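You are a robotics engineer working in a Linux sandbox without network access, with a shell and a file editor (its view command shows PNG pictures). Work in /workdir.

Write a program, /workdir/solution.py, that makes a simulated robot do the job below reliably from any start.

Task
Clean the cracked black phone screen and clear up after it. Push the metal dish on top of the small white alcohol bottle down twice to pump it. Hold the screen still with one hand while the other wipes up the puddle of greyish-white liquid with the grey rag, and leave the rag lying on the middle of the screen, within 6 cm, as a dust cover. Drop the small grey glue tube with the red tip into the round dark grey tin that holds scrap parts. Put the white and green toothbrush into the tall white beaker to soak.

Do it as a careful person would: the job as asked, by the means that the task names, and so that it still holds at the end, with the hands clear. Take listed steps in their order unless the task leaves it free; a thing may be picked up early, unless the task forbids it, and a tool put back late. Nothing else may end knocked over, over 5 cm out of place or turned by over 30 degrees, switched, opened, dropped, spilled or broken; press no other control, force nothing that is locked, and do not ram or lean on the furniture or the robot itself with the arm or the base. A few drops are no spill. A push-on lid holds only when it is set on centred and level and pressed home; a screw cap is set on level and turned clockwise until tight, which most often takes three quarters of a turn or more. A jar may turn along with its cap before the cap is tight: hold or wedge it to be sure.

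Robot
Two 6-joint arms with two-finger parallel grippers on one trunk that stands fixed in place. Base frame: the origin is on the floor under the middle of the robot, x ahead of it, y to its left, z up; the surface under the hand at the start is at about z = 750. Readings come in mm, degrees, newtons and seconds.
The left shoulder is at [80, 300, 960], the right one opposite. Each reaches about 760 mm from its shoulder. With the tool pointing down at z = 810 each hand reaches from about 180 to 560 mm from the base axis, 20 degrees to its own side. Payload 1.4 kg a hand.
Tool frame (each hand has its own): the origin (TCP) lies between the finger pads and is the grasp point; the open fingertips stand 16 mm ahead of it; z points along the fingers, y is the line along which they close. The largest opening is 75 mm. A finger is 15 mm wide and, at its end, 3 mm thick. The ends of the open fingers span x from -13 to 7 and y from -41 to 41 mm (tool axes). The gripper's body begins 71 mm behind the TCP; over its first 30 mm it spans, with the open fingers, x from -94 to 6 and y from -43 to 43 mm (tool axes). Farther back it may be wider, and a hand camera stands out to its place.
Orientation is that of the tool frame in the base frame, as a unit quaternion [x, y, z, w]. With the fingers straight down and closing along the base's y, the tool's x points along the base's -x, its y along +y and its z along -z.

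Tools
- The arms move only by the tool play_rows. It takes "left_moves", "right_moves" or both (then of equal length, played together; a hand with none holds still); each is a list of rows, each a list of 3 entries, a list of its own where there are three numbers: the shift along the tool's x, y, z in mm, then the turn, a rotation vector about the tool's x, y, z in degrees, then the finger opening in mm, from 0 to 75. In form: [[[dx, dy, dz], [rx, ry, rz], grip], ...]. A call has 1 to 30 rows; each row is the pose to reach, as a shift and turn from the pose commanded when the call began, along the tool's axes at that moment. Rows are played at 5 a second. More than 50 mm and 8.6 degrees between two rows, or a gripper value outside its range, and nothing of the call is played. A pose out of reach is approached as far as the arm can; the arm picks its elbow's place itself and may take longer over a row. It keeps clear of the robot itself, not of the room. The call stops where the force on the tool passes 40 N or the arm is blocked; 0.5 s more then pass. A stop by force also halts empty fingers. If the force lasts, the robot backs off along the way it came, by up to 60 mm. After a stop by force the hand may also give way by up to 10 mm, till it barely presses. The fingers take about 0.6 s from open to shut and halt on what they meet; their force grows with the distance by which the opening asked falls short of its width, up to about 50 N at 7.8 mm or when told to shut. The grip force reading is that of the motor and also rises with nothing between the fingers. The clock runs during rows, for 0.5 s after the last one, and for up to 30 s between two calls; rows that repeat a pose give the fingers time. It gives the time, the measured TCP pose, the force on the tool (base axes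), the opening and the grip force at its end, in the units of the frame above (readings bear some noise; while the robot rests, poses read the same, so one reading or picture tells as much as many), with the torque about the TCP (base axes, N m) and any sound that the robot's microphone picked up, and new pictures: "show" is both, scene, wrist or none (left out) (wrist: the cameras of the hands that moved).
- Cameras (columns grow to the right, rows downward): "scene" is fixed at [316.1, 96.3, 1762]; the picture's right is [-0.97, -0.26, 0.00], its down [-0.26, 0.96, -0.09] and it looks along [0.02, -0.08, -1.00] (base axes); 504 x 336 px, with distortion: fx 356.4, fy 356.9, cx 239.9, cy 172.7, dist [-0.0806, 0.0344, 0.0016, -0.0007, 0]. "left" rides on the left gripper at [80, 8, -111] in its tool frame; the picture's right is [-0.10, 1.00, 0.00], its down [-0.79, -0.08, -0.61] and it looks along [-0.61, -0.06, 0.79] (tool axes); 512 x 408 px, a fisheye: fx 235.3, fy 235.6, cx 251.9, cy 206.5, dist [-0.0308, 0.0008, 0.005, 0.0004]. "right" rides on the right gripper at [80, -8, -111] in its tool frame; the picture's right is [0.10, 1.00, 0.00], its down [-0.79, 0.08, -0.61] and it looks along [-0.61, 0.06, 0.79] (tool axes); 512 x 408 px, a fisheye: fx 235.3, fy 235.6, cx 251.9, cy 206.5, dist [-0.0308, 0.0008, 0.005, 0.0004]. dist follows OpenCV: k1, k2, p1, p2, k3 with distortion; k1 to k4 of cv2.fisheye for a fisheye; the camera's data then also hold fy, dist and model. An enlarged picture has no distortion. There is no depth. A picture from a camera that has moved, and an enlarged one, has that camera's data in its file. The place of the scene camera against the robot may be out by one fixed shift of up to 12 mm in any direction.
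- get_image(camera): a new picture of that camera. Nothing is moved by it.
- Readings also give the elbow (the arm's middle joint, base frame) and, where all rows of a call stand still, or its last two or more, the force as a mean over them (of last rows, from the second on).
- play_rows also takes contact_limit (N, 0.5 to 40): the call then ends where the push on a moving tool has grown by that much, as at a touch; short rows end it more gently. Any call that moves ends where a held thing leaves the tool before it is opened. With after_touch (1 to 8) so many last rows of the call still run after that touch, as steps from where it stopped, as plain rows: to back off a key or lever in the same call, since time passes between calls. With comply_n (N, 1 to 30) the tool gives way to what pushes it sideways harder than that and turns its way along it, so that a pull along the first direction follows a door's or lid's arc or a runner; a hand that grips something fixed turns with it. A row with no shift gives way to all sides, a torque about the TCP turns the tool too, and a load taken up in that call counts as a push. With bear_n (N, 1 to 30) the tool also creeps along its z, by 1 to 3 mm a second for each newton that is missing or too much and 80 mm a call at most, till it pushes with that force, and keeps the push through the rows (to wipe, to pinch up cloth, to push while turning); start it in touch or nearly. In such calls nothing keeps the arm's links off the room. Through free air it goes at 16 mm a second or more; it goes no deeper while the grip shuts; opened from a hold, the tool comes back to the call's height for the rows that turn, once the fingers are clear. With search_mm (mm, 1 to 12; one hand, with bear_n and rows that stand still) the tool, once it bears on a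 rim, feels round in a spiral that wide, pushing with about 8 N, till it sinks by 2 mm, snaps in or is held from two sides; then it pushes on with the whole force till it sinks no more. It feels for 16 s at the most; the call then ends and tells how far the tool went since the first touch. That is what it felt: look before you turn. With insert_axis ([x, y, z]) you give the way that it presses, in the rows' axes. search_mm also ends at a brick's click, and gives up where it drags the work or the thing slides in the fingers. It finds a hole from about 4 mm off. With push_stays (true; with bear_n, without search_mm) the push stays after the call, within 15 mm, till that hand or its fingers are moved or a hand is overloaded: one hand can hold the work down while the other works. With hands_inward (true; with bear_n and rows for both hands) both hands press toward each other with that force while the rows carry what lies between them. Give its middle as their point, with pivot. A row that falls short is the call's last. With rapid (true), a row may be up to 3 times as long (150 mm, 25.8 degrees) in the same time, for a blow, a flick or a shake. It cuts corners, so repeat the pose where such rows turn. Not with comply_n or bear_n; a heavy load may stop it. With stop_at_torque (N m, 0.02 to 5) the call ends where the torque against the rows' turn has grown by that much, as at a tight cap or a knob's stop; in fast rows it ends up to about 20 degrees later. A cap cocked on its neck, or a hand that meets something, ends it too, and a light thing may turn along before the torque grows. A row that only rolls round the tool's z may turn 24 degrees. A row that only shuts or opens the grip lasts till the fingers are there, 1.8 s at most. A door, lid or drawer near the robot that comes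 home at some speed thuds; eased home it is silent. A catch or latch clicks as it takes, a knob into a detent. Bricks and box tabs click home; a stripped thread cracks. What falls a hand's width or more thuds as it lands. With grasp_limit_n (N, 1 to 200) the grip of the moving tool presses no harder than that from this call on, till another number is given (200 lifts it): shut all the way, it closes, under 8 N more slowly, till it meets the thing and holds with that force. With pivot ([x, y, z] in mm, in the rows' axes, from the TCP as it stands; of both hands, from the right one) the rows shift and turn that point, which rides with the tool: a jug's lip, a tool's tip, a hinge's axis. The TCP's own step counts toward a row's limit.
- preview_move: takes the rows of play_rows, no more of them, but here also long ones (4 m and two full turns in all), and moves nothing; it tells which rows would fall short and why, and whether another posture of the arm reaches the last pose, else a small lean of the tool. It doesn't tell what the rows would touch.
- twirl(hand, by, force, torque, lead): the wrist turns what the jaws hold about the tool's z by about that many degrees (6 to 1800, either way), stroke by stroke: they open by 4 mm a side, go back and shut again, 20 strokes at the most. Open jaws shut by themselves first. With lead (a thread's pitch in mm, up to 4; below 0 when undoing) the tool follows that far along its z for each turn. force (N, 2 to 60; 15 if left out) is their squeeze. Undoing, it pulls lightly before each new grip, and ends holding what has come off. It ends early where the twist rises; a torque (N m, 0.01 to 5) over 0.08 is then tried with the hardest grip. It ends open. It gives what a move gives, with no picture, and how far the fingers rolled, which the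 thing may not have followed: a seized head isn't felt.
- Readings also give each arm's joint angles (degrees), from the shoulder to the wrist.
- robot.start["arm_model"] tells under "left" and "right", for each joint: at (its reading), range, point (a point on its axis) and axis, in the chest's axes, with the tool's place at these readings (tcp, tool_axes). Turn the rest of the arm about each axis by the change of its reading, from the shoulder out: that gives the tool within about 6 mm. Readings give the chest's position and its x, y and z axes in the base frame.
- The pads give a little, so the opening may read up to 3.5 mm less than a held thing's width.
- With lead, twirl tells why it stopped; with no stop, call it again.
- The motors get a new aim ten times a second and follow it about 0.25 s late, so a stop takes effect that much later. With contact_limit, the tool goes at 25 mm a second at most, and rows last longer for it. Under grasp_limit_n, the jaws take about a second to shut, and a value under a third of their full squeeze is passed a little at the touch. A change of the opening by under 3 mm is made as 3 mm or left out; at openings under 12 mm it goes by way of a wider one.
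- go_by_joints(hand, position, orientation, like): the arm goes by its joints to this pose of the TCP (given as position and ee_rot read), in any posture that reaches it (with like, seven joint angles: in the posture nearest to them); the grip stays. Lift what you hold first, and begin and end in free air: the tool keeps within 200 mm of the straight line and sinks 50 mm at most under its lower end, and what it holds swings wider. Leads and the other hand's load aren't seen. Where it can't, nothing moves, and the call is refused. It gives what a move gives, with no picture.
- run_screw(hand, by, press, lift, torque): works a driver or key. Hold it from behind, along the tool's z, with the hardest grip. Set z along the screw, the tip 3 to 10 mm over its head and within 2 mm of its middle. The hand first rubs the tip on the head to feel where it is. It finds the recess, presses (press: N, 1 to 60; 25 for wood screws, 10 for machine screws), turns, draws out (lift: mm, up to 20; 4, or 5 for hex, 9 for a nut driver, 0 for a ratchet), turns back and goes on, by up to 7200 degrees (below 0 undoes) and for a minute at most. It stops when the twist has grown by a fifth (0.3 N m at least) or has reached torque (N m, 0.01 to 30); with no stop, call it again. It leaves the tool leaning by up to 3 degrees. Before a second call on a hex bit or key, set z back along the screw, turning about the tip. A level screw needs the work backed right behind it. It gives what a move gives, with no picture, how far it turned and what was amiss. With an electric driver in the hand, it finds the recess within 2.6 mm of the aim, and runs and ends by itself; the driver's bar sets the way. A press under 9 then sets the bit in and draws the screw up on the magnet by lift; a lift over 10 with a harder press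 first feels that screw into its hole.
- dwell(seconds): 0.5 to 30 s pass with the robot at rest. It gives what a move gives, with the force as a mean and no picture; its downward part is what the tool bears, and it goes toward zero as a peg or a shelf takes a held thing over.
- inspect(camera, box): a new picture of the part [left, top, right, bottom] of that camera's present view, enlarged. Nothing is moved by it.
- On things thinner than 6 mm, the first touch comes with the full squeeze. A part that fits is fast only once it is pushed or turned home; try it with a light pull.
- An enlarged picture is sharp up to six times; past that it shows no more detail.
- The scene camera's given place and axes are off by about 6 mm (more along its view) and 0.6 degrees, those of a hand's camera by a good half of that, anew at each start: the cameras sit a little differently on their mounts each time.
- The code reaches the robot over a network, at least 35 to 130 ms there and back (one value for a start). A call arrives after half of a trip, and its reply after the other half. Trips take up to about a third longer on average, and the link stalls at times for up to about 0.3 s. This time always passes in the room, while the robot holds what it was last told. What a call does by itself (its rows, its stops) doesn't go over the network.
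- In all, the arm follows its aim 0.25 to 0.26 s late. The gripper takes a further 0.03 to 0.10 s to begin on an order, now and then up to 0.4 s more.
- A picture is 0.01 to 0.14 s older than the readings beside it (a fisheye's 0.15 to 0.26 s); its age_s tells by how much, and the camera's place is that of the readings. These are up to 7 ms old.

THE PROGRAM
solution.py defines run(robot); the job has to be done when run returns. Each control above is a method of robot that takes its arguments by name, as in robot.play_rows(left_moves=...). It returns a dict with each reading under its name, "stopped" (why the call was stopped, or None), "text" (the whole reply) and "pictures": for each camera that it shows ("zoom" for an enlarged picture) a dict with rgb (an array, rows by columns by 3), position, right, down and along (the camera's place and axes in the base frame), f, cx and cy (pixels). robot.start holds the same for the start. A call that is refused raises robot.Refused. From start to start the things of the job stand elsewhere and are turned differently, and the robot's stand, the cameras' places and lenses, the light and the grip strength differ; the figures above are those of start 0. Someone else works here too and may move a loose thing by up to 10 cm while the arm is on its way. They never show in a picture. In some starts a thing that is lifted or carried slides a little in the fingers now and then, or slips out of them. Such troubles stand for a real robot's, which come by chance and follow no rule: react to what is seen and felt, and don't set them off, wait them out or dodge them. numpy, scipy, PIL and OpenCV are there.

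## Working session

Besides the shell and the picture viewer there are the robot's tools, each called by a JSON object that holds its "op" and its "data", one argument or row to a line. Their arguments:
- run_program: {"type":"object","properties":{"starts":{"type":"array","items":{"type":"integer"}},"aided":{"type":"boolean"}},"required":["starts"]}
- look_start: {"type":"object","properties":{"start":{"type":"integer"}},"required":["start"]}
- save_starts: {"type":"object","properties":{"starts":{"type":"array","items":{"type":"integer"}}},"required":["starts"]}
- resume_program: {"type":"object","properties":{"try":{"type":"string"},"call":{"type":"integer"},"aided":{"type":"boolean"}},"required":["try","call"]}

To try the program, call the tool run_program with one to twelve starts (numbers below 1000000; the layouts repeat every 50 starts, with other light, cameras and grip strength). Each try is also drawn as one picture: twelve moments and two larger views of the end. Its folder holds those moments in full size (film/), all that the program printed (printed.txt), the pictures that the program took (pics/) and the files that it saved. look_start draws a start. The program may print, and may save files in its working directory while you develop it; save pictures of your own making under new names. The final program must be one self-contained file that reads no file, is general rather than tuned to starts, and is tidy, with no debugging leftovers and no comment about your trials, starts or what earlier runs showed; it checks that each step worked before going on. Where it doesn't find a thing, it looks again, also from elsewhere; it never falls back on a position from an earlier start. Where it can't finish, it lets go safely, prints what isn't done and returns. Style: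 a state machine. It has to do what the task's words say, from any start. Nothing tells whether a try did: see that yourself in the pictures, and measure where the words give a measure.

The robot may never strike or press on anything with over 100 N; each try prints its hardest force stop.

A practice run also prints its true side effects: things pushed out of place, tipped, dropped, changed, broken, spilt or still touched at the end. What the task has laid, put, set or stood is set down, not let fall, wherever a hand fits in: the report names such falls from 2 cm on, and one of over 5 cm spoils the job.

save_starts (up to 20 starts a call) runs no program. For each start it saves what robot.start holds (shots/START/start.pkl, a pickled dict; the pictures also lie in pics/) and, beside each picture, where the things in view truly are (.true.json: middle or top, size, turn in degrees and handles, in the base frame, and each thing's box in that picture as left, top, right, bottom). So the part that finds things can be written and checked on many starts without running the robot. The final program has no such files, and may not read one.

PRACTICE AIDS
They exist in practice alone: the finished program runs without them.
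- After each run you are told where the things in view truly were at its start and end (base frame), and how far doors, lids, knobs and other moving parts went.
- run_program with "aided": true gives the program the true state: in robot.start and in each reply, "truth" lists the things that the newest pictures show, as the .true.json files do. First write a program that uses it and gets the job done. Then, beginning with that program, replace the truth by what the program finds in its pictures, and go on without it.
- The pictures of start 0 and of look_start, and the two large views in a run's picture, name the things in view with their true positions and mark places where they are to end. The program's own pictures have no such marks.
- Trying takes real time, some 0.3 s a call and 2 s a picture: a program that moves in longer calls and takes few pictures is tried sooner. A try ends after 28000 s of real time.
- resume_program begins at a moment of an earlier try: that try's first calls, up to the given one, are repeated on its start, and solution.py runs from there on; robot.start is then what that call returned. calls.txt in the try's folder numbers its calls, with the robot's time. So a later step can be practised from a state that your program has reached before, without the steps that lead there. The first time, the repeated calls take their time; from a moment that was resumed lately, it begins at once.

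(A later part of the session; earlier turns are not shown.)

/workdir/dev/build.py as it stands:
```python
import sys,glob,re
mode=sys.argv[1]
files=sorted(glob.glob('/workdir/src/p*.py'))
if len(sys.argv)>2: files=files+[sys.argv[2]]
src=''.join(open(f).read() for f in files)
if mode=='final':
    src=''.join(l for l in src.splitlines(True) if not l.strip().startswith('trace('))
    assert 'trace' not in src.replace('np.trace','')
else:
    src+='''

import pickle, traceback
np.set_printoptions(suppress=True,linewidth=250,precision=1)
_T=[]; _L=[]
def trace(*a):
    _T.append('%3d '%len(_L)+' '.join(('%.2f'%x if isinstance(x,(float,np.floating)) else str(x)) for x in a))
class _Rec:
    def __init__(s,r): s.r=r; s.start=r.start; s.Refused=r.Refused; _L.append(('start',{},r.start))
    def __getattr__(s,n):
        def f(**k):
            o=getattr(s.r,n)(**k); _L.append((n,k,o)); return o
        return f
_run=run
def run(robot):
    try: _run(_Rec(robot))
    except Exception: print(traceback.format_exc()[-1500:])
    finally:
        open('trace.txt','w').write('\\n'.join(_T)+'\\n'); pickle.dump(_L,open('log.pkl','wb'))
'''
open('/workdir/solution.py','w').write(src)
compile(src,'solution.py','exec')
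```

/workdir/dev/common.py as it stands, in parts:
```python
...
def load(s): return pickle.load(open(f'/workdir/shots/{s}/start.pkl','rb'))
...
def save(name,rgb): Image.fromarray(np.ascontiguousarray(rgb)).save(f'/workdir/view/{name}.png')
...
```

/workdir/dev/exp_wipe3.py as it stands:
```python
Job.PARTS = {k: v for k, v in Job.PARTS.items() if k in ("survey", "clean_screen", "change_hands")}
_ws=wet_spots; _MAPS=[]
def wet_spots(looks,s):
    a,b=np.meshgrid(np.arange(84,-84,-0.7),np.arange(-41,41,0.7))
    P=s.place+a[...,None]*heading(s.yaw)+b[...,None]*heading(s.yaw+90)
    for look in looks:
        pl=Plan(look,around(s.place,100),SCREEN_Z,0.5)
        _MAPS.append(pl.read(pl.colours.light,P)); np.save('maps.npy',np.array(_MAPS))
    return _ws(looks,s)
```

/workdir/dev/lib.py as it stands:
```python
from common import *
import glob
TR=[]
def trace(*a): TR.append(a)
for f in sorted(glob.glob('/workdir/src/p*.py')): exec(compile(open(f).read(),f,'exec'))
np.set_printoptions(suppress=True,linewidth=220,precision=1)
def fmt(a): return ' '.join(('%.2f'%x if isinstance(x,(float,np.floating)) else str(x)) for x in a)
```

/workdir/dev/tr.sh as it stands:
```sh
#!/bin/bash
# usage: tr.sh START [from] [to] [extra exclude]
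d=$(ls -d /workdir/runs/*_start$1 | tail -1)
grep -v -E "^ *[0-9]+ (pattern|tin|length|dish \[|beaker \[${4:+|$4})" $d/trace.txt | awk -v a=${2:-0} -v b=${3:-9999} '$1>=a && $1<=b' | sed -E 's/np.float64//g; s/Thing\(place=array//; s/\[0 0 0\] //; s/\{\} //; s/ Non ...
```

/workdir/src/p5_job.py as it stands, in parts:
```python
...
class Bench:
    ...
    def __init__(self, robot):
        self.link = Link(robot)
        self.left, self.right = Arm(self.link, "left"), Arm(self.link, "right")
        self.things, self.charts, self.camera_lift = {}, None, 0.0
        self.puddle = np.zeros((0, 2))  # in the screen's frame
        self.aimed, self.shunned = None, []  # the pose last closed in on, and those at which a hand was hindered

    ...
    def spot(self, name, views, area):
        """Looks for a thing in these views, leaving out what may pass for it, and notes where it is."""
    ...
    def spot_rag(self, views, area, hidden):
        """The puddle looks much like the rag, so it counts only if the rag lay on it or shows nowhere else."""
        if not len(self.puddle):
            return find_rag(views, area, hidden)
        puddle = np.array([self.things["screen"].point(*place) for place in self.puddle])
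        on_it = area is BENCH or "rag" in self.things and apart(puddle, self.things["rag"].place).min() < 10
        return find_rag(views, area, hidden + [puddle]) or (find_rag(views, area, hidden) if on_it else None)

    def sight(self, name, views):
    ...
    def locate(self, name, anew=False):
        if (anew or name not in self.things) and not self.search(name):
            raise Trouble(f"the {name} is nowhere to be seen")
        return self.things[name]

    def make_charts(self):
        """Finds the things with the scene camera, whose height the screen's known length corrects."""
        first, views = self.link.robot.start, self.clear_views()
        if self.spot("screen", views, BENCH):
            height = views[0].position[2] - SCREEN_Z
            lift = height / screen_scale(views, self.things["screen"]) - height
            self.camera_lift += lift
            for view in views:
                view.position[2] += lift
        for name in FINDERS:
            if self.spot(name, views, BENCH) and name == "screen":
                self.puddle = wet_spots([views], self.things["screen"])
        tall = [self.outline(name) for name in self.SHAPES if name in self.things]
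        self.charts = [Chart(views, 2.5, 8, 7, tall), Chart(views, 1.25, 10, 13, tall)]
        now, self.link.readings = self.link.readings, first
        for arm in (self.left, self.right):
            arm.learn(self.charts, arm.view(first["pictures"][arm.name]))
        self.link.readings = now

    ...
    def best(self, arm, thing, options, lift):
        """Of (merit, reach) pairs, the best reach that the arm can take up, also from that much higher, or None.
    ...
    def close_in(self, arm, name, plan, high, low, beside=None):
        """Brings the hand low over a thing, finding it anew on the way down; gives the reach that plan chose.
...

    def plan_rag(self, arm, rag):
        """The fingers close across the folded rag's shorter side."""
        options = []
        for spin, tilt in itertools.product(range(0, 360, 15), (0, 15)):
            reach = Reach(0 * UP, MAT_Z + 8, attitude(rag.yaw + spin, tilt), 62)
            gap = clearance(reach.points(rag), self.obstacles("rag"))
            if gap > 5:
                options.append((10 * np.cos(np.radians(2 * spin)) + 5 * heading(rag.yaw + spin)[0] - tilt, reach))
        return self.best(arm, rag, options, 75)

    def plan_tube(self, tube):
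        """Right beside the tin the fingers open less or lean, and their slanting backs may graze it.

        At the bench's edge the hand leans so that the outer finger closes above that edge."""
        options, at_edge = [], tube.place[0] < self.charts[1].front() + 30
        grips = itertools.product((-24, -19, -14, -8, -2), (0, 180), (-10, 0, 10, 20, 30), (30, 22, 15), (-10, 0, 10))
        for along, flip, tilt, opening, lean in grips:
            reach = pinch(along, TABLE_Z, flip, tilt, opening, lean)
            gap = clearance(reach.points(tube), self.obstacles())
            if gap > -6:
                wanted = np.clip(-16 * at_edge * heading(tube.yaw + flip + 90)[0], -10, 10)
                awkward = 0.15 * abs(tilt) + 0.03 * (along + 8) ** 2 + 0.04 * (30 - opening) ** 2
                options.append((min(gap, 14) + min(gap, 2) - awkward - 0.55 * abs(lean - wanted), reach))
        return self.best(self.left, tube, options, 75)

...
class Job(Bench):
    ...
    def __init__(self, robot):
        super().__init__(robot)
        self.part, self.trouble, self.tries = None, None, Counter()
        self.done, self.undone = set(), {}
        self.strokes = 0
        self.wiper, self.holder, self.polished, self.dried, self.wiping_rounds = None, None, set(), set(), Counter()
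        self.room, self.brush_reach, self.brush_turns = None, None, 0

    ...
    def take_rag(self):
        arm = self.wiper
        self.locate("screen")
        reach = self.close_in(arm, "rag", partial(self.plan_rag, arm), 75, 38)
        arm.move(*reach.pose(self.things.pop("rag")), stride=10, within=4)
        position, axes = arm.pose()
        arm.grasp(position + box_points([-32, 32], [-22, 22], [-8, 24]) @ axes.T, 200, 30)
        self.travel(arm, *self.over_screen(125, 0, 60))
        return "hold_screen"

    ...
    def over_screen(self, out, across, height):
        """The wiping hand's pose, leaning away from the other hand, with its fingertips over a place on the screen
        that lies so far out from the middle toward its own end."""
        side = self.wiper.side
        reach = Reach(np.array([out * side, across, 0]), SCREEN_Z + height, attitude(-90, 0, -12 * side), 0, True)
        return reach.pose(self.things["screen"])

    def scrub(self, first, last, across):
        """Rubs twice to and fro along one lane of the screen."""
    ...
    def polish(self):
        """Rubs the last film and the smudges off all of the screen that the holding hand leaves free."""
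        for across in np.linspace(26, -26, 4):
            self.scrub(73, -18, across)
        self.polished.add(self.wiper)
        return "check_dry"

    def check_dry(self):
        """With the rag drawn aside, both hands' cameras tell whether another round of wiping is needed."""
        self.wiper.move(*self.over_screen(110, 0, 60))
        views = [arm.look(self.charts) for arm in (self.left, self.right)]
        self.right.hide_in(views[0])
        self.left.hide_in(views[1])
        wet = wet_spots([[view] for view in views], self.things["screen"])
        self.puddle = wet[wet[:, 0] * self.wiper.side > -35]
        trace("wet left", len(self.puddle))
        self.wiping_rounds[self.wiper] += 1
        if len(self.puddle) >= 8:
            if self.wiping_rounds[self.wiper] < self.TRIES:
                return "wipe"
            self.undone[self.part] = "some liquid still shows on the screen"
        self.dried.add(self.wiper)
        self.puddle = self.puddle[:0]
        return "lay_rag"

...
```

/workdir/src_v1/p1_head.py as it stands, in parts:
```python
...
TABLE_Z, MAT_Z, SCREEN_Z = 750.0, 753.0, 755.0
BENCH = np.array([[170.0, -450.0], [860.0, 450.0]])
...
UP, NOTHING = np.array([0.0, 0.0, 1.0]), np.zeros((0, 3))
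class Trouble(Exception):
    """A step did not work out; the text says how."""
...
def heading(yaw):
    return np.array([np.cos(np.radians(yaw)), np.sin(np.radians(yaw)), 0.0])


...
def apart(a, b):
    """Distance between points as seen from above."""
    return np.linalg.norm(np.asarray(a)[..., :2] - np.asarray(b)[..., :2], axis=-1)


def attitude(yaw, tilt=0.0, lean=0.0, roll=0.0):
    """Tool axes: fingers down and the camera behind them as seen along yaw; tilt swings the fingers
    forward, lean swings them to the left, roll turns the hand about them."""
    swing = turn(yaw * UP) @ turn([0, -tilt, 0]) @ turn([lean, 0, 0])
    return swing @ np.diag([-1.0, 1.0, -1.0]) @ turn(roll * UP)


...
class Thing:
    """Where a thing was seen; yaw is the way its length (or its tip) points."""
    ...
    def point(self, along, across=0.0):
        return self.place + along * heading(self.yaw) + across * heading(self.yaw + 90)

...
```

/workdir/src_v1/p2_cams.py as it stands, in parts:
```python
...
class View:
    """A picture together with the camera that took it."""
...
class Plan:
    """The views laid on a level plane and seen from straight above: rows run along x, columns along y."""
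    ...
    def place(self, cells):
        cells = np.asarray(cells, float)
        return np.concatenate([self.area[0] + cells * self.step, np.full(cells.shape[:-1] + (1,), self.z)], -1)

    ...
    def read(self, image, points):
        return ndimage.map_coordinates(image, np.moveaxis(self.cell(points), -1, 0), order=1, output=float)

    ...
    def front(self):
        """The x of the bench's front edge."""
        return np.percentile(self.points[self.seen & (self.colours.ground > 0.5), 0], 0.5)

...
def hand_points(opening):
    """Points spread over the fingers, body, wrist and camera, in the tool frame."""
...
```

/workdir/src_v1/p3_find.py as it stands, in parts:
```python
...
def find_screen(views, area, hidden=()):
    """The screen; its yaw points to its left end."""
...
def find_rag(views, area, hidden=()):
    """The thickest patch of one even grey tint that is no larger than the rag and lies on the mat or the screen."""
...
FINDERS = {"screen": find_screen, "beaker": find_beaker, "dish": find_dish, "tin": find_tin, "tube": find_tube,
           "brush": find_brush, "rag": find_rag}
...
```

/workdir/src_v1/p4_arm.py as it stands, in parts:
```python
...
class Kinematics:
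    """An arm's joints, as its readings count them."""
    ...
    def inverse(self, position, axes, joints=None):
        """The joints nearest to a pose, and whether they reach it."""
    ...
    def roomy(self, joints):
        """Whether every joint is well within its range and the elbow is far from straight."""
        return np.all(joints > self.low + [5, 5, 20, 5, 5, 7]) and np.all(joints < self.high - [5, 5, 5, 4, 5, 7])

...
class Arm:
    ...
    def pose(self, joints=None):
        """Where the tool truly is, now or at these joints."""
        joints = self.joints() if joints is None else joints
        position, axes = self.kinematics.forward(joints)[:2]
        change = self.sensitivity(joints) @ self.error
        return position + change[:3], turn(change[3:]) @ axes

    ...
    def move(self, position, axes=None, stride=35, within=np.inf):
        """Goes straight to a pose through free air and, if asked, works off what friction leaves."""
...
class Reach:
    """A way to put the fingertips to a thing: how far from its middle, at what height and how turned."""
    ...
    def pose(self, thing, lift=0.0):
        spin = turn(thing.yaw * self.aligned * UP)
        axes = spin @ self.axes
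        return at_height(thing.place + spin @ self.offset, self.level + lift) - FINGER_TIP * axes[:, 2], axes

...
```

View /workdir/view/g1.png

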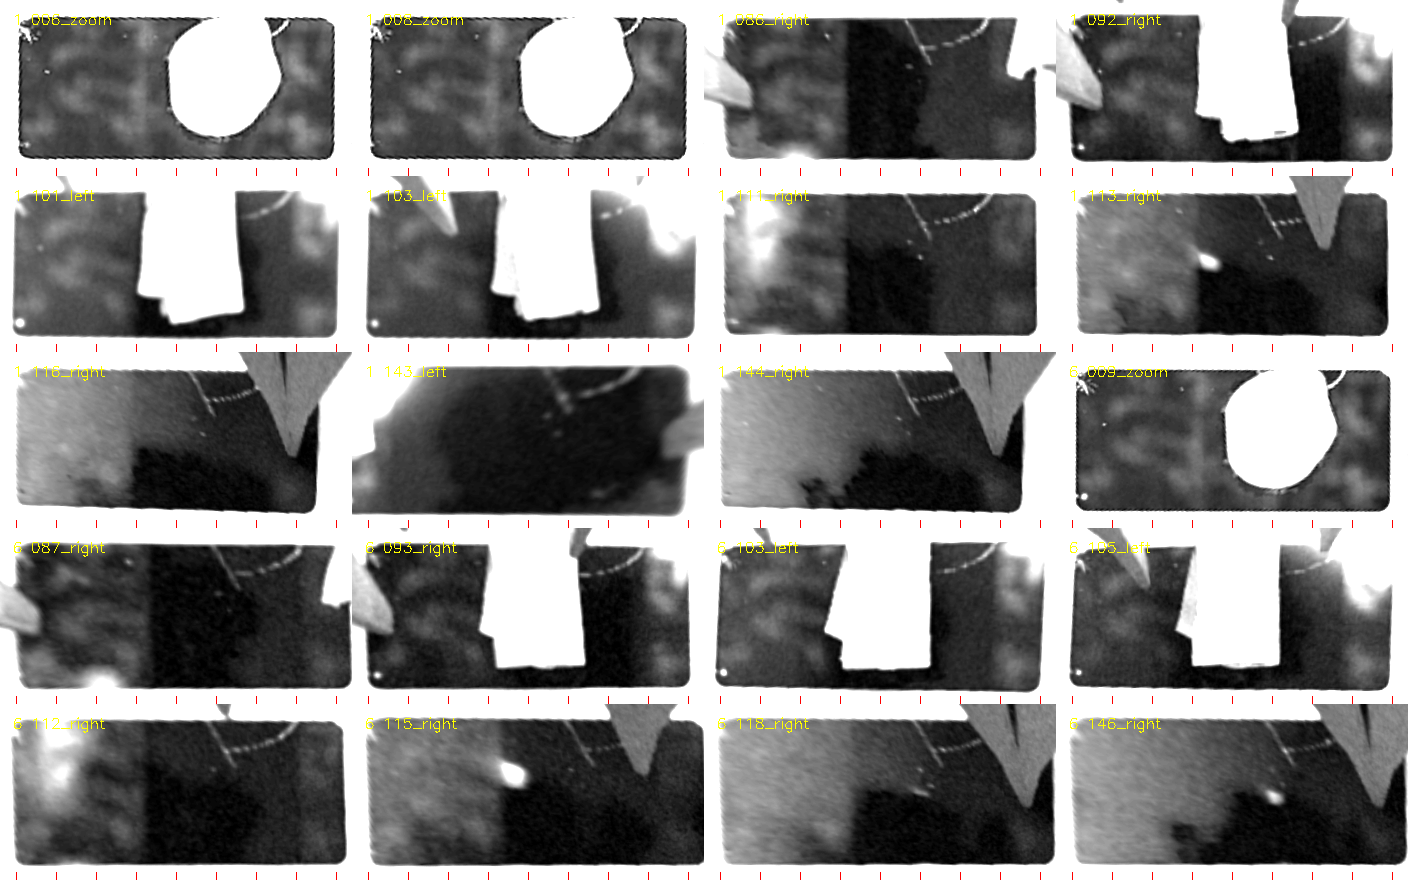

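```bash
cd /workdir/dev; ls ../runs/028_start9/pics | grep -E "left|right" | grep png | tr '\n' ' '; echo; ls ../runs/028_start5/pics | grep -E "left|right" | grep png | tr '\n' ' '; echo; ./tr.sh 5 72 140 | grep -v learn | cut -c1-150 | awk 'NR<28 || /STATE|spot|wet/'; for s in 1 6; do ./tr.sh $s 72 140 | grep -E "spot rag|best|grasp" | cut -c1-150; done
```

```text
000_left.png 000_right.png 013_right.png 015_right.png 024_left.png 026_left.png 030_left.png 087_left.png 088_right.png 094_right.png 104_left.png 106_left.png 114_left.png 116_left.png 118_left.png 127_right.png 129_right.png 132_right.png 178_left.png 180_left.png 189_right.png 191_right.png 195_right.png 238_left.png 240_left.png 248_right.png 250_right.png 253_right.png 
000_left.png 000_right.png 013_right.png 015_right.png 023_left.png 025_left.png 029_left.png 086_left.png 087_right.png 093_right.png 103_left.png 106_left.png 113_right.png 115_right.png 119_right.png 146_left.png 147_right.png 161_left.png 162_right.png 167_left.png 
 72 play right 4 tips [305.2 13.9 762.5] miss [-0.3 0.3 -1.] F [-0.5 -0.8 1.6] w 45.40 t153.50
 73 play right 8 tips [304.2 12.1 829.2] miss [-0.7 -1.5 -3.2] F [-0.2 -0.2 -2.5] w 45.40 t155.70
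 74 travel right [300. -325. 1080.] levels 1 gap 59.19
 75 play right 30 tips [304.8 -321.9 1069.9] miss [-4.4 -0.1 5.1] F [-1.7 2. -2.6] w 45.40 t163.00
 76 play right 2 tips [309.5 -325.6 1069.4] miss [0.3 -0.7 2.5] F [-2.6 1.1 -4.6] w 45.40 t164.00
 77 play left 4 tips [304.7 73.6 757.] miss [-0.2 -1.5 1.8] F [3.4 -0.8 2.8] w 0.00 t165.40
 78 play left 7 tips [305.3 75.7 811.1] miss [0.5 1.8 -0.7] F [-0.7 0.7 -3.] w 0.00 t167.40
 78 travel left [300. 325. 1080.] levels 1 gap 46.61
 79 play left 23 tips [309.6 323.9 1066.2] miss [0.6 -1.6 -0.6] F [-1.9 0.1 -3.2] w 0.00 t172.60
 79 spot rag ([309.4, 7.9, 768.]), yaw=(-175.1), sure=True)
 79 STATE tick_off
 79 STATE choose
 79 STATE change_hands
 79 STATE take_rag
 79 best 14.98 (array([0., 0., 0.]), 62, array([47.4, 40.6, 97.4, 39. , 90.7, 50.4]))
 79 travel left [309.4 7.9 852.] levels 1 gap 50.98
 80 play left 30 tips [310.1 20.8 844.] miss [1. 2.2 0.3] F [-2.6 2.7 0.2] w 61.90 t179.30
 81 play left 4 tips [309.3 8. 835.3] miss [-0.1 0. -0.7] F [-2.1 2.6 0.7] w 61.90 t180.70
 82 spot rag ([308.5, 5.5, 768.]), yaw=(177.0), sure=True)
 83 play left 5 tips [307.8 5.8 797.5] miss [-0.7 0.1 -1.5] F [0.1 -0.6 2.1] w 61.90 t182.80
 84 spot rag ([309.5, 5.9, 768.]), yaw=(175.9), sure=True)
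 85 play left 8 tips [307.9 7.2 760.9] miss [-1.5 1.3 -0.1] F [-3.6 3.3 1.7] w 61.90 t185.50
 86 play left 6 {'grasp_limit_n': 200} tips [307.1 7.5 759.8] miss [-0.7 0.4 -1.2] F [-1.4 1.3 0.7] w 8.30 t188.20
 87 play left 9 tips [308.8 7.1 802.8] miss [1.7 -0.4 -2.] F [0.3 -0.9 -1.8] w 8.30 t190.60
 87 travel left [312.2 141.9 830.7] levels 1 gap 32.62
 88 play left 16 tips [312.6 140.8 815.5] miss [0.5 2.1 0.6] F [2.2 -1.8 -0.9] w 7.90 t194.40
 88 STATE hold_screen
 90 spot screen ([305.3, 13.8, 755.]), yaw=(86.6), sure=True)
 92 spot screen ([304.8, 12.4, 755.]), yaw=(88.4), sure=True)
 96 STATE wipe
 96 STATE polish
116 STATE check_dry
119 wet left 8
119 STATE wipe
129 STATE check_dry
132 wet left 0
132 STATE lay_rag
 76 spot rag ([352.4, 5.4, 768.]), yaw=(-170.1), sure=True)
 76 best 14.93 (array([0., 0., 0.]), 62, array([41.4, 46.8, 85.7, 44.6, 88.8, 54.3]))
 79 spot rag ([351.7, 4.4, 768.]), yaw=(-176.6), sure=True)
 81 spot rag ([352.9, 4.2, 768.]), yaw=(-176.6), sure=True)
 83 play left 6 {'grasp_limit_n': 200} tips [353.2 3.8 759.7] miss [-0.5 -0. -0.9] F [-2.2 2.1 1.8] w 8.80 t191.20
 85 best 0.00 (array([-64., -0., -0.]), 0, array([28.6, 34.5, 116.8, 11.3, 68.5, 36.3]))
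125 spot rag ([344.6, 11. , 768.]), yaw=(173.3), sure=True)
 78 spot rag ([292.4, -91.2, 768.]), yaw=(-173.0), sure=True)
 78 best 14.96 (array([0., 0., 0.]), 62, array([54.9, 53. , 72.9, 49. , 87.2, 62.5]))
 81 spot rag ([292.4, -93.4, 768.]), yaw=(179.1), sure=True)
 83 spot rag ([293.3, -93.2, 768.]), yaw=(179.1), sure=True)
 85 play left 6 {'grasp_limit_n': 200} tips [292.4 -93.1 760.2] miss [-0.4 -0.4 0.1] F [-2.3 3.7 1.5] w 8.10 t186.60
 87 best 0.00 (array([-64., -0., -0.]), 0, array([12.9, 23.3, 137.9, 8. , 61.9, 19.3]))
128 spot rag ([289.2, -91.3, 768.]), yaw=(169.7), sure=True)
```

```bash
cd /workdir; python3 - <<'E'
from PIL import Image, ImageDraw
import numpy as np
fs=[('9',n) for n in ('094_right','104_left','106_left','114_left','116_left','118_left')]+[('5',n) for n in ('103_left','106_left','119_right','146_left','147_right','167_left')]
ims=[]
for s,n in fs:
    i=Image.open(f'runs/028_start{s}/pics/{n}.png').convert('RGB').crop((66,30,446,300)); ImageDraw.Draw(i).text((4,4),s+' '+n,fill=(255,255,0)); ims.append(np.array(i))
g=np.concatenate([np.concatenate(ims[i:i+4],1) for i in (0,4,8)],0)
Image.fromarray(g).save('view/g2.png')
E
```

```text
(no output)
```

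View /workdir/view/g2.png

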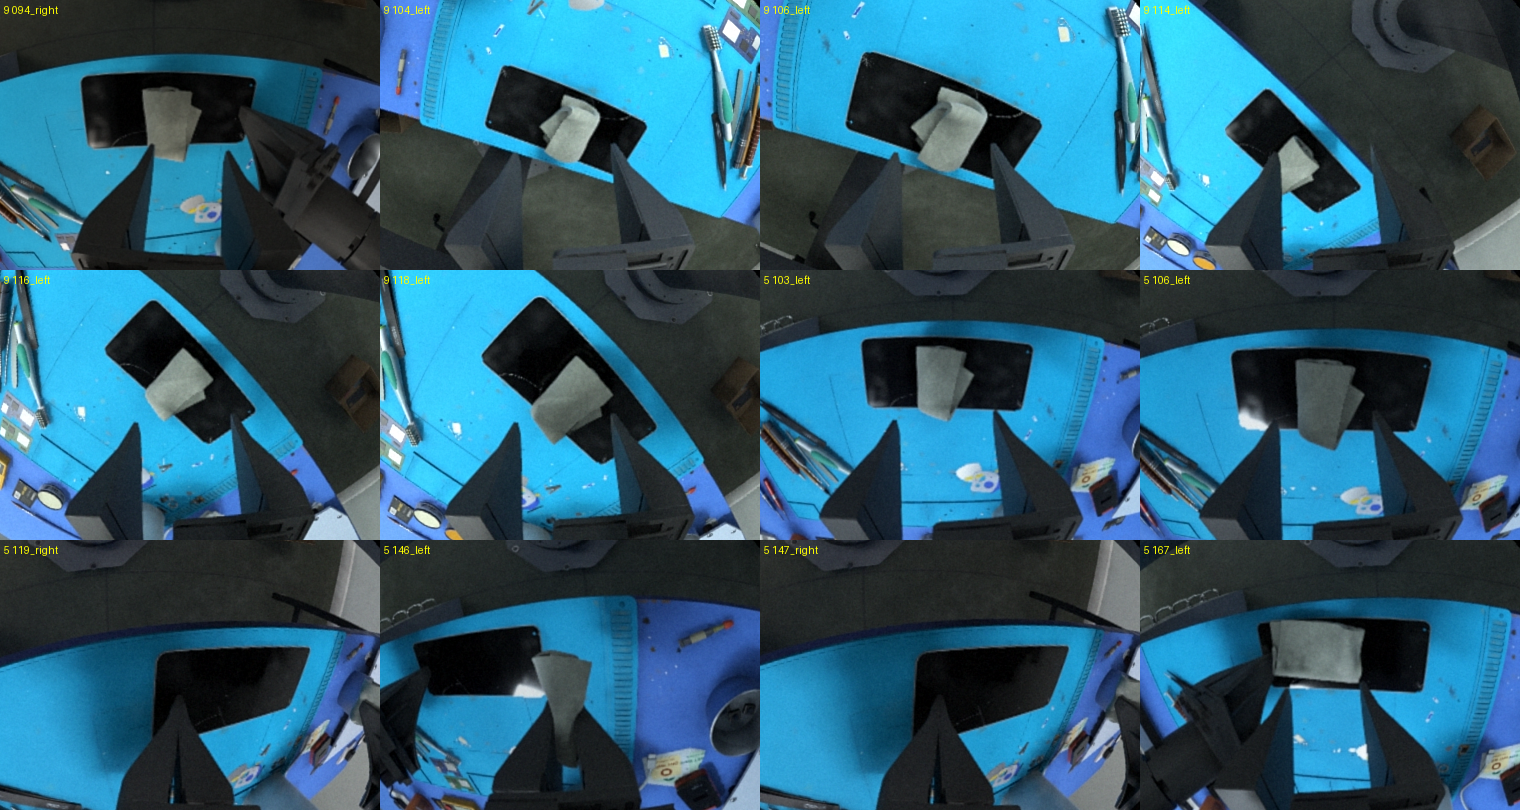

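```bash
cd /workdir/dev; grep -n "class Plan" -A62 ../src/p2_cams.py; python3 - <<'E'
from lib import *
st=pickle.load(open('/workdir/shots/9/start.pkl','rb'))
for name,side,ys in (('left',1,-87),('right',-1,13)):
    K=Kinematics(st,name); print(name,K.low,K.high)
    for x in (397,297):
      for y in (ys,-ys-74):
        s=Thing(np.array([x,y,755.]),87)
        for tilt in (0,6,12):
            r=[]
            for out,across in ((-18,-26),(-5,-26),(-5,26),(88,26),(88,-26)):
                p,a=Reach(np.array([out*side,across,0]),763,attitude(-90,tilt,-12*side),0,True).pose(s)
                j,ok=K.inverse(p,a); r.append('%s%3.0f/%3.0f/%3.0f'%(' ' if ok and K.roomy(j) else '!',j[2],j[3],p[0]+np.min(hand_points(0)@a[0])))
            print(x,y,tilt,r)
E
```

```text
76:class Plan:
77-    """The views laid on a level plane and seen from straight above: rows run along x, columns along y."""
78-
79-    def __init__(self, views, area, z, step, hidden=()):
80-        self.eye, self.area, self.z, self.step = views[0], np.asarray(area, float), z, step
81-        x, y = np.meshgrid(np.arange(*self.area[:, 0], step), np.arange(*self.area[:, 1], step), indexing="ij")
82-        self.points = np.stack([x, y, np.full_like(x, z)], -1)
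83-        self.rgb = np.zeros(x.shape + (3,), np.uint8)
84-        self.seen = np.zeros(x.shape, bool)
85-        for view in views:
86-            rgb, seen = view.sample(self.points)
87-            self.rgb[seen] = rgb[seen]
88-            self.seen |= seen
89-        sight = self.eye.position - self.points
90-        self.seen &= sight[..., 2] > 0.3 * np.linalg.norm(sight, axis=-1)
91-        for corners in hidden:
92-            self.seen &= ~self.behind(corners)
93-        self.colours = Colours(self.rgb, self.seen)
94-
95-    def place(self, cells):
96-        cells = np.asarray(cells, float)
97-        return np.concatenate([self.area[0] + cells * self.step, np.full(cells.shape[:-1] + (1,), self.z)], -1)
98-
99-    def cell(self, points):
100-        """Row and column at which these points show, whatever their height."""
101-        return (self.eye.onto(points, self.z)[..., :2] - self.area[0]) / self.step
102-
103-    def read(self, image, points):
104-        return ndimage.map_coordinates(image, np.moveaxis(self.cell(points), -1, 0), order=1, output=float)
105-
106-    def share(self, image, points):
107-        """Mean of the image over those of the points that are in sight."""
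108-        seen = self.read(self.seen.astype(np.uint8), points)
109-        return np.sum(self.read(image, points) * seen) / max(seen.sum(), 1.0)
110-
111-    def behind(self, corners):
112-        """The cells that a convex body with these corners covers."""
113-        mask = np.zeros(self.seen.shape, np.uint8)
114-        cells = np.clip(self.cell(corners), -1e4, 1e4)
115-        return cv2.fillConvexPoly(mask, cv2.convexHull(cells[:, ::-1].astype(np.int32)), 1) > 0
116-
117-    def front(self):
118-        """The x of the bench's front edge."""
119-        return np.percentile(self.points[self.seen & (self.colours.ground > 0.5), 0], 0.5)
120-
121-    def texture(self, blur=1.0):
122-        """Log colours, which a change of exposure or colour cast only shifts."""
123-        return cv2.GaussianBlur(np.log(self.rgb.astype(np.float32) + 25), (0, 0), blur)
124-
125-
126-class Chart(Plan):
127-    """A plan of the whole bench with flat landmarks that a hand camera can find again."""
128-
129-    def __init__(self, views, step, half, spacing, tall):
130-        super().__init__(views, BENCH, MAT_Z, step, tall)
131-        self.half, self.image = half, self.texture()
132-        patch = (2 * half + 1, 2 * half + 1)
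133-        ground, mat = cv2.blur(self.colours.ground, patch), cv2.blur(self.colours.mat, patch)
134-        corner = sum(cv2.cornerMinEigenVal(self.image[..., c], half, 3) for c in range(3))
135-        corner *= cv2.erode(self.seen.astype(np.uint8), np.ones(patch, np.uint8), borderValue=0) * (ground > 0.15)
136-        self.landmarks = []
137-        for i, j in itertools.product(*(range(0, size - spacing, spacing) for size in corner.shape)):
138-            a, b = np.unravel_index(np.argmax(corner[i:i + spacing, j:j + spacing]), (spacing, spacing))
left [-148.  -88.   17.  -88.    2. -118.] [173. 118. 175.  88. 178. 118.]
397 -87 0 ['! 17/ 87/318', '! 17/ 74/319', '  59/ 51/267', '  84/ 41/272', '  64/ 51/324']
397 -87 6 ['  38/ 58/303', '  46/ 54/304', '  69/ 42/252', '  92/ 33/257', '  75/ 41/309']
397 -87 12 ['  54/ 45/289', '  59/ 43/290', '  78/ 34/238', '  99/ 24/243', '  84/ 31/295']
397 13 0 ['  65/ 50/318', '  68/ 49/319', '  87/ 40/267', ' 101/ 36/272', '  83/ 44/324']
397 13 6 ['  76/ 41/303', '  78/ 39/304', '  95/ 31/252', ' 108/ 27/257', '  92/ 34/309']
397 13 12 ['  85/ 31/289', '  87/ 30/290', ' 102/ 23/238', ' 115/ 18/243', ' 101/ 25/295']
297 -87 0 ['  71/ 45/218', '  75/ 43/219', '  89/ 36/167', ' 110/ 28/172', '  97/ 34/224']
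297 -87 6 ['  78/ 38/203', '  82/ 36/204', '  94/ 30/152', ' 116/ 21/157', ' 104/ 27/209']
297 -87 12 ['  85/ 31/189', '  89/ 29/190', '  99/ 24/138', ' 121/ 15/143', ' 110/ 19/195']
297 13 0 ['  98/ 34/218', ' 100/ 33/219', ' 113/ 27/167', ' 127/ 23/172', ' 114/ 29/224']
297 13 6 [' 104/ 27/203', ' 106/ 26/204', ' 118/ 20/152', ' 132/ 16/157', ' 120/ 21/209']
297 13 12 [' 110/ 19/189', ' 113/ 18/190', ' 123/ 14/138', ' 138/  9/143', ' 127/ 13/195']
right [-148.  -88.   17.  -88.    2. -118.] [173. 118. 175.  88. 178. 118.]
397 13 0 ['  61/ 51/317', '  66/ 49/317', '  83/ 40/265', ' 102/ 33/260', '  86/ 41/312']
397 13 6 ['  72/ 42/303', '  75/ 40/302', '  91/ 32/250', ' 109/ 25/245', '  94/ 32/297']
397 13 12 ['  80/ 33/290', '  84/ 31/289', '  97/ 25/237', ' 115/ 17/232', ' 102/ 24/284']
397 -87 0 ['  83/ 42/317', '  85/ 42/317', ' 101/ 34/265', ' 112/ 32/260', '  96/ 39/312']
397 -87 6 ['  92/ 33/303', '  94/ 33/302', ' 108/ 26/250', ' 119/ 23/245', ' 104/ 30/297']
397 -87 12 ['  99/ 25/290', ' 101/ 24/289', ' 115/ 18/237', ' 126/ 15/232', ' 112/ 21/284']
297 13 0 ['  94/ 34/217', '  97/ 33/217', ' 109/ 27/165', ' 127/ 21/160', ' 115/ 27/212']
297 13 6 [' 100/ 28/203', ' 103/ 26/202', ' 113/ 22/150', ' 132/ 15/145', ' 121/ 20/197']
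297 13 12 [' 106/ 21/190', ' 109/ 20/189', ' 118/ 16/137', ' 136/  9/132', ' 127/ 13/184']
297 -87 0 [' 113/ 28/217', ' 115/ 27/217', ' 127/ 21/165', ' 138/ 20/160', ' 125/ 26/212']
297 -87 6 [' 119/ 21/203', ' 121/ 20/202', ' 132/ 15/150', ' 143/ 14/145', ' 131/ 18/197']
297 -87 12 [' 124/ 13/190', ' 127/ 13/189', ' 137/  9/137', ' 149/  7/132', ' 138/ 10/184']
```

```bash
cd /workdir; python3 - <<'E'
p='src/p5_job.py'; s=open(p).read()
def rep(a,b,n=1):
    global s
    assert s.count(a)==n,(a,s.count(a))
    s=s.replace(a,b)
rep('''        self.things, self.charts, self.camera_lift = {}, None, 0.0
''','''        self.things, self.charts, self.camera_lift = {}, None, 0.0
        self.front = BENCH[0, 0]  # the x of the bench's front edge
''')
rep('''        """The puddle looks much like the rag, so it counts only if the rag lay on it or shows nowhere else."""
        if not len(self.puddle):
            return find_rag(views, area, hidden)
        puddle = np.array([self.things["screen"].point(*place) for place in self.puddle])
        on_it = area is BENCH or "rag" in self.things and apart(puddle, self.things["rag"].place).min() < 10
        return find_rag(views, area, hidden + [puddle]) or (find_rag(views, area, hidden) if on_it else None)
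''','''        """The robot's grey foot and the puddle look much like the rag. The foot lies beyond the bench's edge; the
        puddle counts only if the rag lay on it or shows nowhere else."""
        find = partial(find_rag, views, np.array([np.maximum(area[0], [self.front - 5, -np.inf]), area[1]]))
        if not len(self.puddle):
            return find(hidden)
        puddle = np.array([self.things["screen"].point(*place) for place in self.puddle])
        on_it = area is BENCH or "rag" in self.things and apart(puddle, self.things["rag"].place).min() < 10
        return find(hidden + [puddle]) or (find(hidden) if on_it else None)
''')
rep('''        for name in FINDERS:
            if self.spot(name, views, BENCH) and name == "screen":''','''        self.front = Plan(views, BENCH, MAT_Z, 1.25).front()
        for name in FINDERS:
            if self.spot(name, views, BENCH) and name == "screen":''')
rep("tube.place[0] < self.charts[1].front() + 30","tube.place[0] < self.front + 30")
rep('''    def plan_rag(self, arm, rag):
''','''    def plan_wipe(self, arm, screen):
        """The wiping hand leans away from the one that holds, and tilts forward if the far lane is hard to reach."""
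        corner = np.array([-18 * arm.side, -26, 0])
        options = [(-0.4 * tilt, Reach(corner, SCREEN_Z, attitude(-90, tilt, -12 * arm.side), 0, True))
                   for tilt in (0, 6, 12, 18)]
        reach = self.best(arm, screen, options, 30)
        if reach is None:
            raise Trouble(f"the {arm.name} hand cannot reach over the screen")
        return reach.axes

    def plan_rag(self, arm, rag):
''')
rep('''itertools.product(range(0, 360, 15), (0, 15)):
            reach = Reach(0 * UP, MAT_Z + 8''','''itertools.product(range(0, 360, 15), (0, 8, 16)):
            reach = Reach(0 * UP, MAT_Z + 8''')
rep('''                options.append((10 * np.cos(np.radians(2 * spin)) + 5 * heading(rag.yaw + spin)[0] - tilt, reach))
''','''                merit = 10 * np.cos(np.radians(2 * spin)) + 7 * heading(rag.yaw + spin)[0] - 0.5 * tilt
                options.append((merit, reach))
''')
rep('''        self.wiper, self.holder, self.polished, self.dried, self.wiping_rounds = None, None, set(), set(), Counter()
''','''        self.wiper, self.holder, self.wiping_axes = None, None, None
        self.polished, self.dried, self.wiping_rounds = set(), set(), Counter()  # each by the hand that wiped
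''')
rep('''        self.locate("screen")
        reach = self.close_in(arm, "rag"''','''        self.wiping_axes = self.plan_wipe(arm, self.locate("screen"))
        reach = self.close_in(arm, "rag"''')
rep('''        """The wiping hand's pose, leaning away from the other hand, with its fingertips over a place on the screen
        that lies so far out from the middle toward its own end."""
        side = self.wiper.side
        reach = Reach(np.array([out * side, across, 0]), SCREEN_Z + height, attitude(-90, 0, -12 * side), 0, True)
''','''        """The wiping hand's pose over the screen, so far out from its middle toward that hand's own end."""
        reach = Reach(np.array([out * self.wiper.side, across, 0]), SCREEN_Z + height, self.wiping_axes, 0, True)
''')
rep("self.scrub(73, -18, across)","self.scrub(-18, 86, across)")
rep('''        self.wiper.move(*self.over_screen(110, 0, 60))
        views''','''        self.wiper.move(*self.over_screen(125, 0, 60))
        views''')
open(p,'w').write(s)
E
cd dev; python3 build.py dev exp_wipe3.py; awk 'length>120' ../src/p5_job.py | grep -v trace; python3 - <<'E'
from lib import *
import lib
lib.trace=lambda *a:None
def pic(f):
    d=json.load(open(f[:-4]+'.json')); d['rgb']=np.array(Image.open(f).convert('RGB')); return View(d)
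# the front edge from the survey views, with and without the tall things masked
for d in sorted(glob.glob('/workdir/runs/025_*'))+sorted(glob.glob('/workdir/runs/028_*')):
    fs=sorted(glob.glob(d+'/pics/*.png')); i=[i for i,f in enumerate(fs) if f.endswith('scene.png')][1]
    v=[pic(fs[i])]
    for f in fs[i+1:]:
        if not f.endswith('zoom.png'): break
        v.append(pic(f))
    s=find_screen(v,BENCH); print(d[-7:], round(Plan(v,BENCH,MAT_Z,1.25).front()-s.place[0],1), end='; ')
E
```

```text
start30 -49.6; start31 -50.0; start32 -48.7; start33 -49.2; start34 -50.0; start35 -48.6; start36 -48.6; start37 -49.3; start38 -49.2; start39 -49.7; _start1 -48.0; _start5 -47.7; _start6 -48.2; _start9 -50.1; 
```

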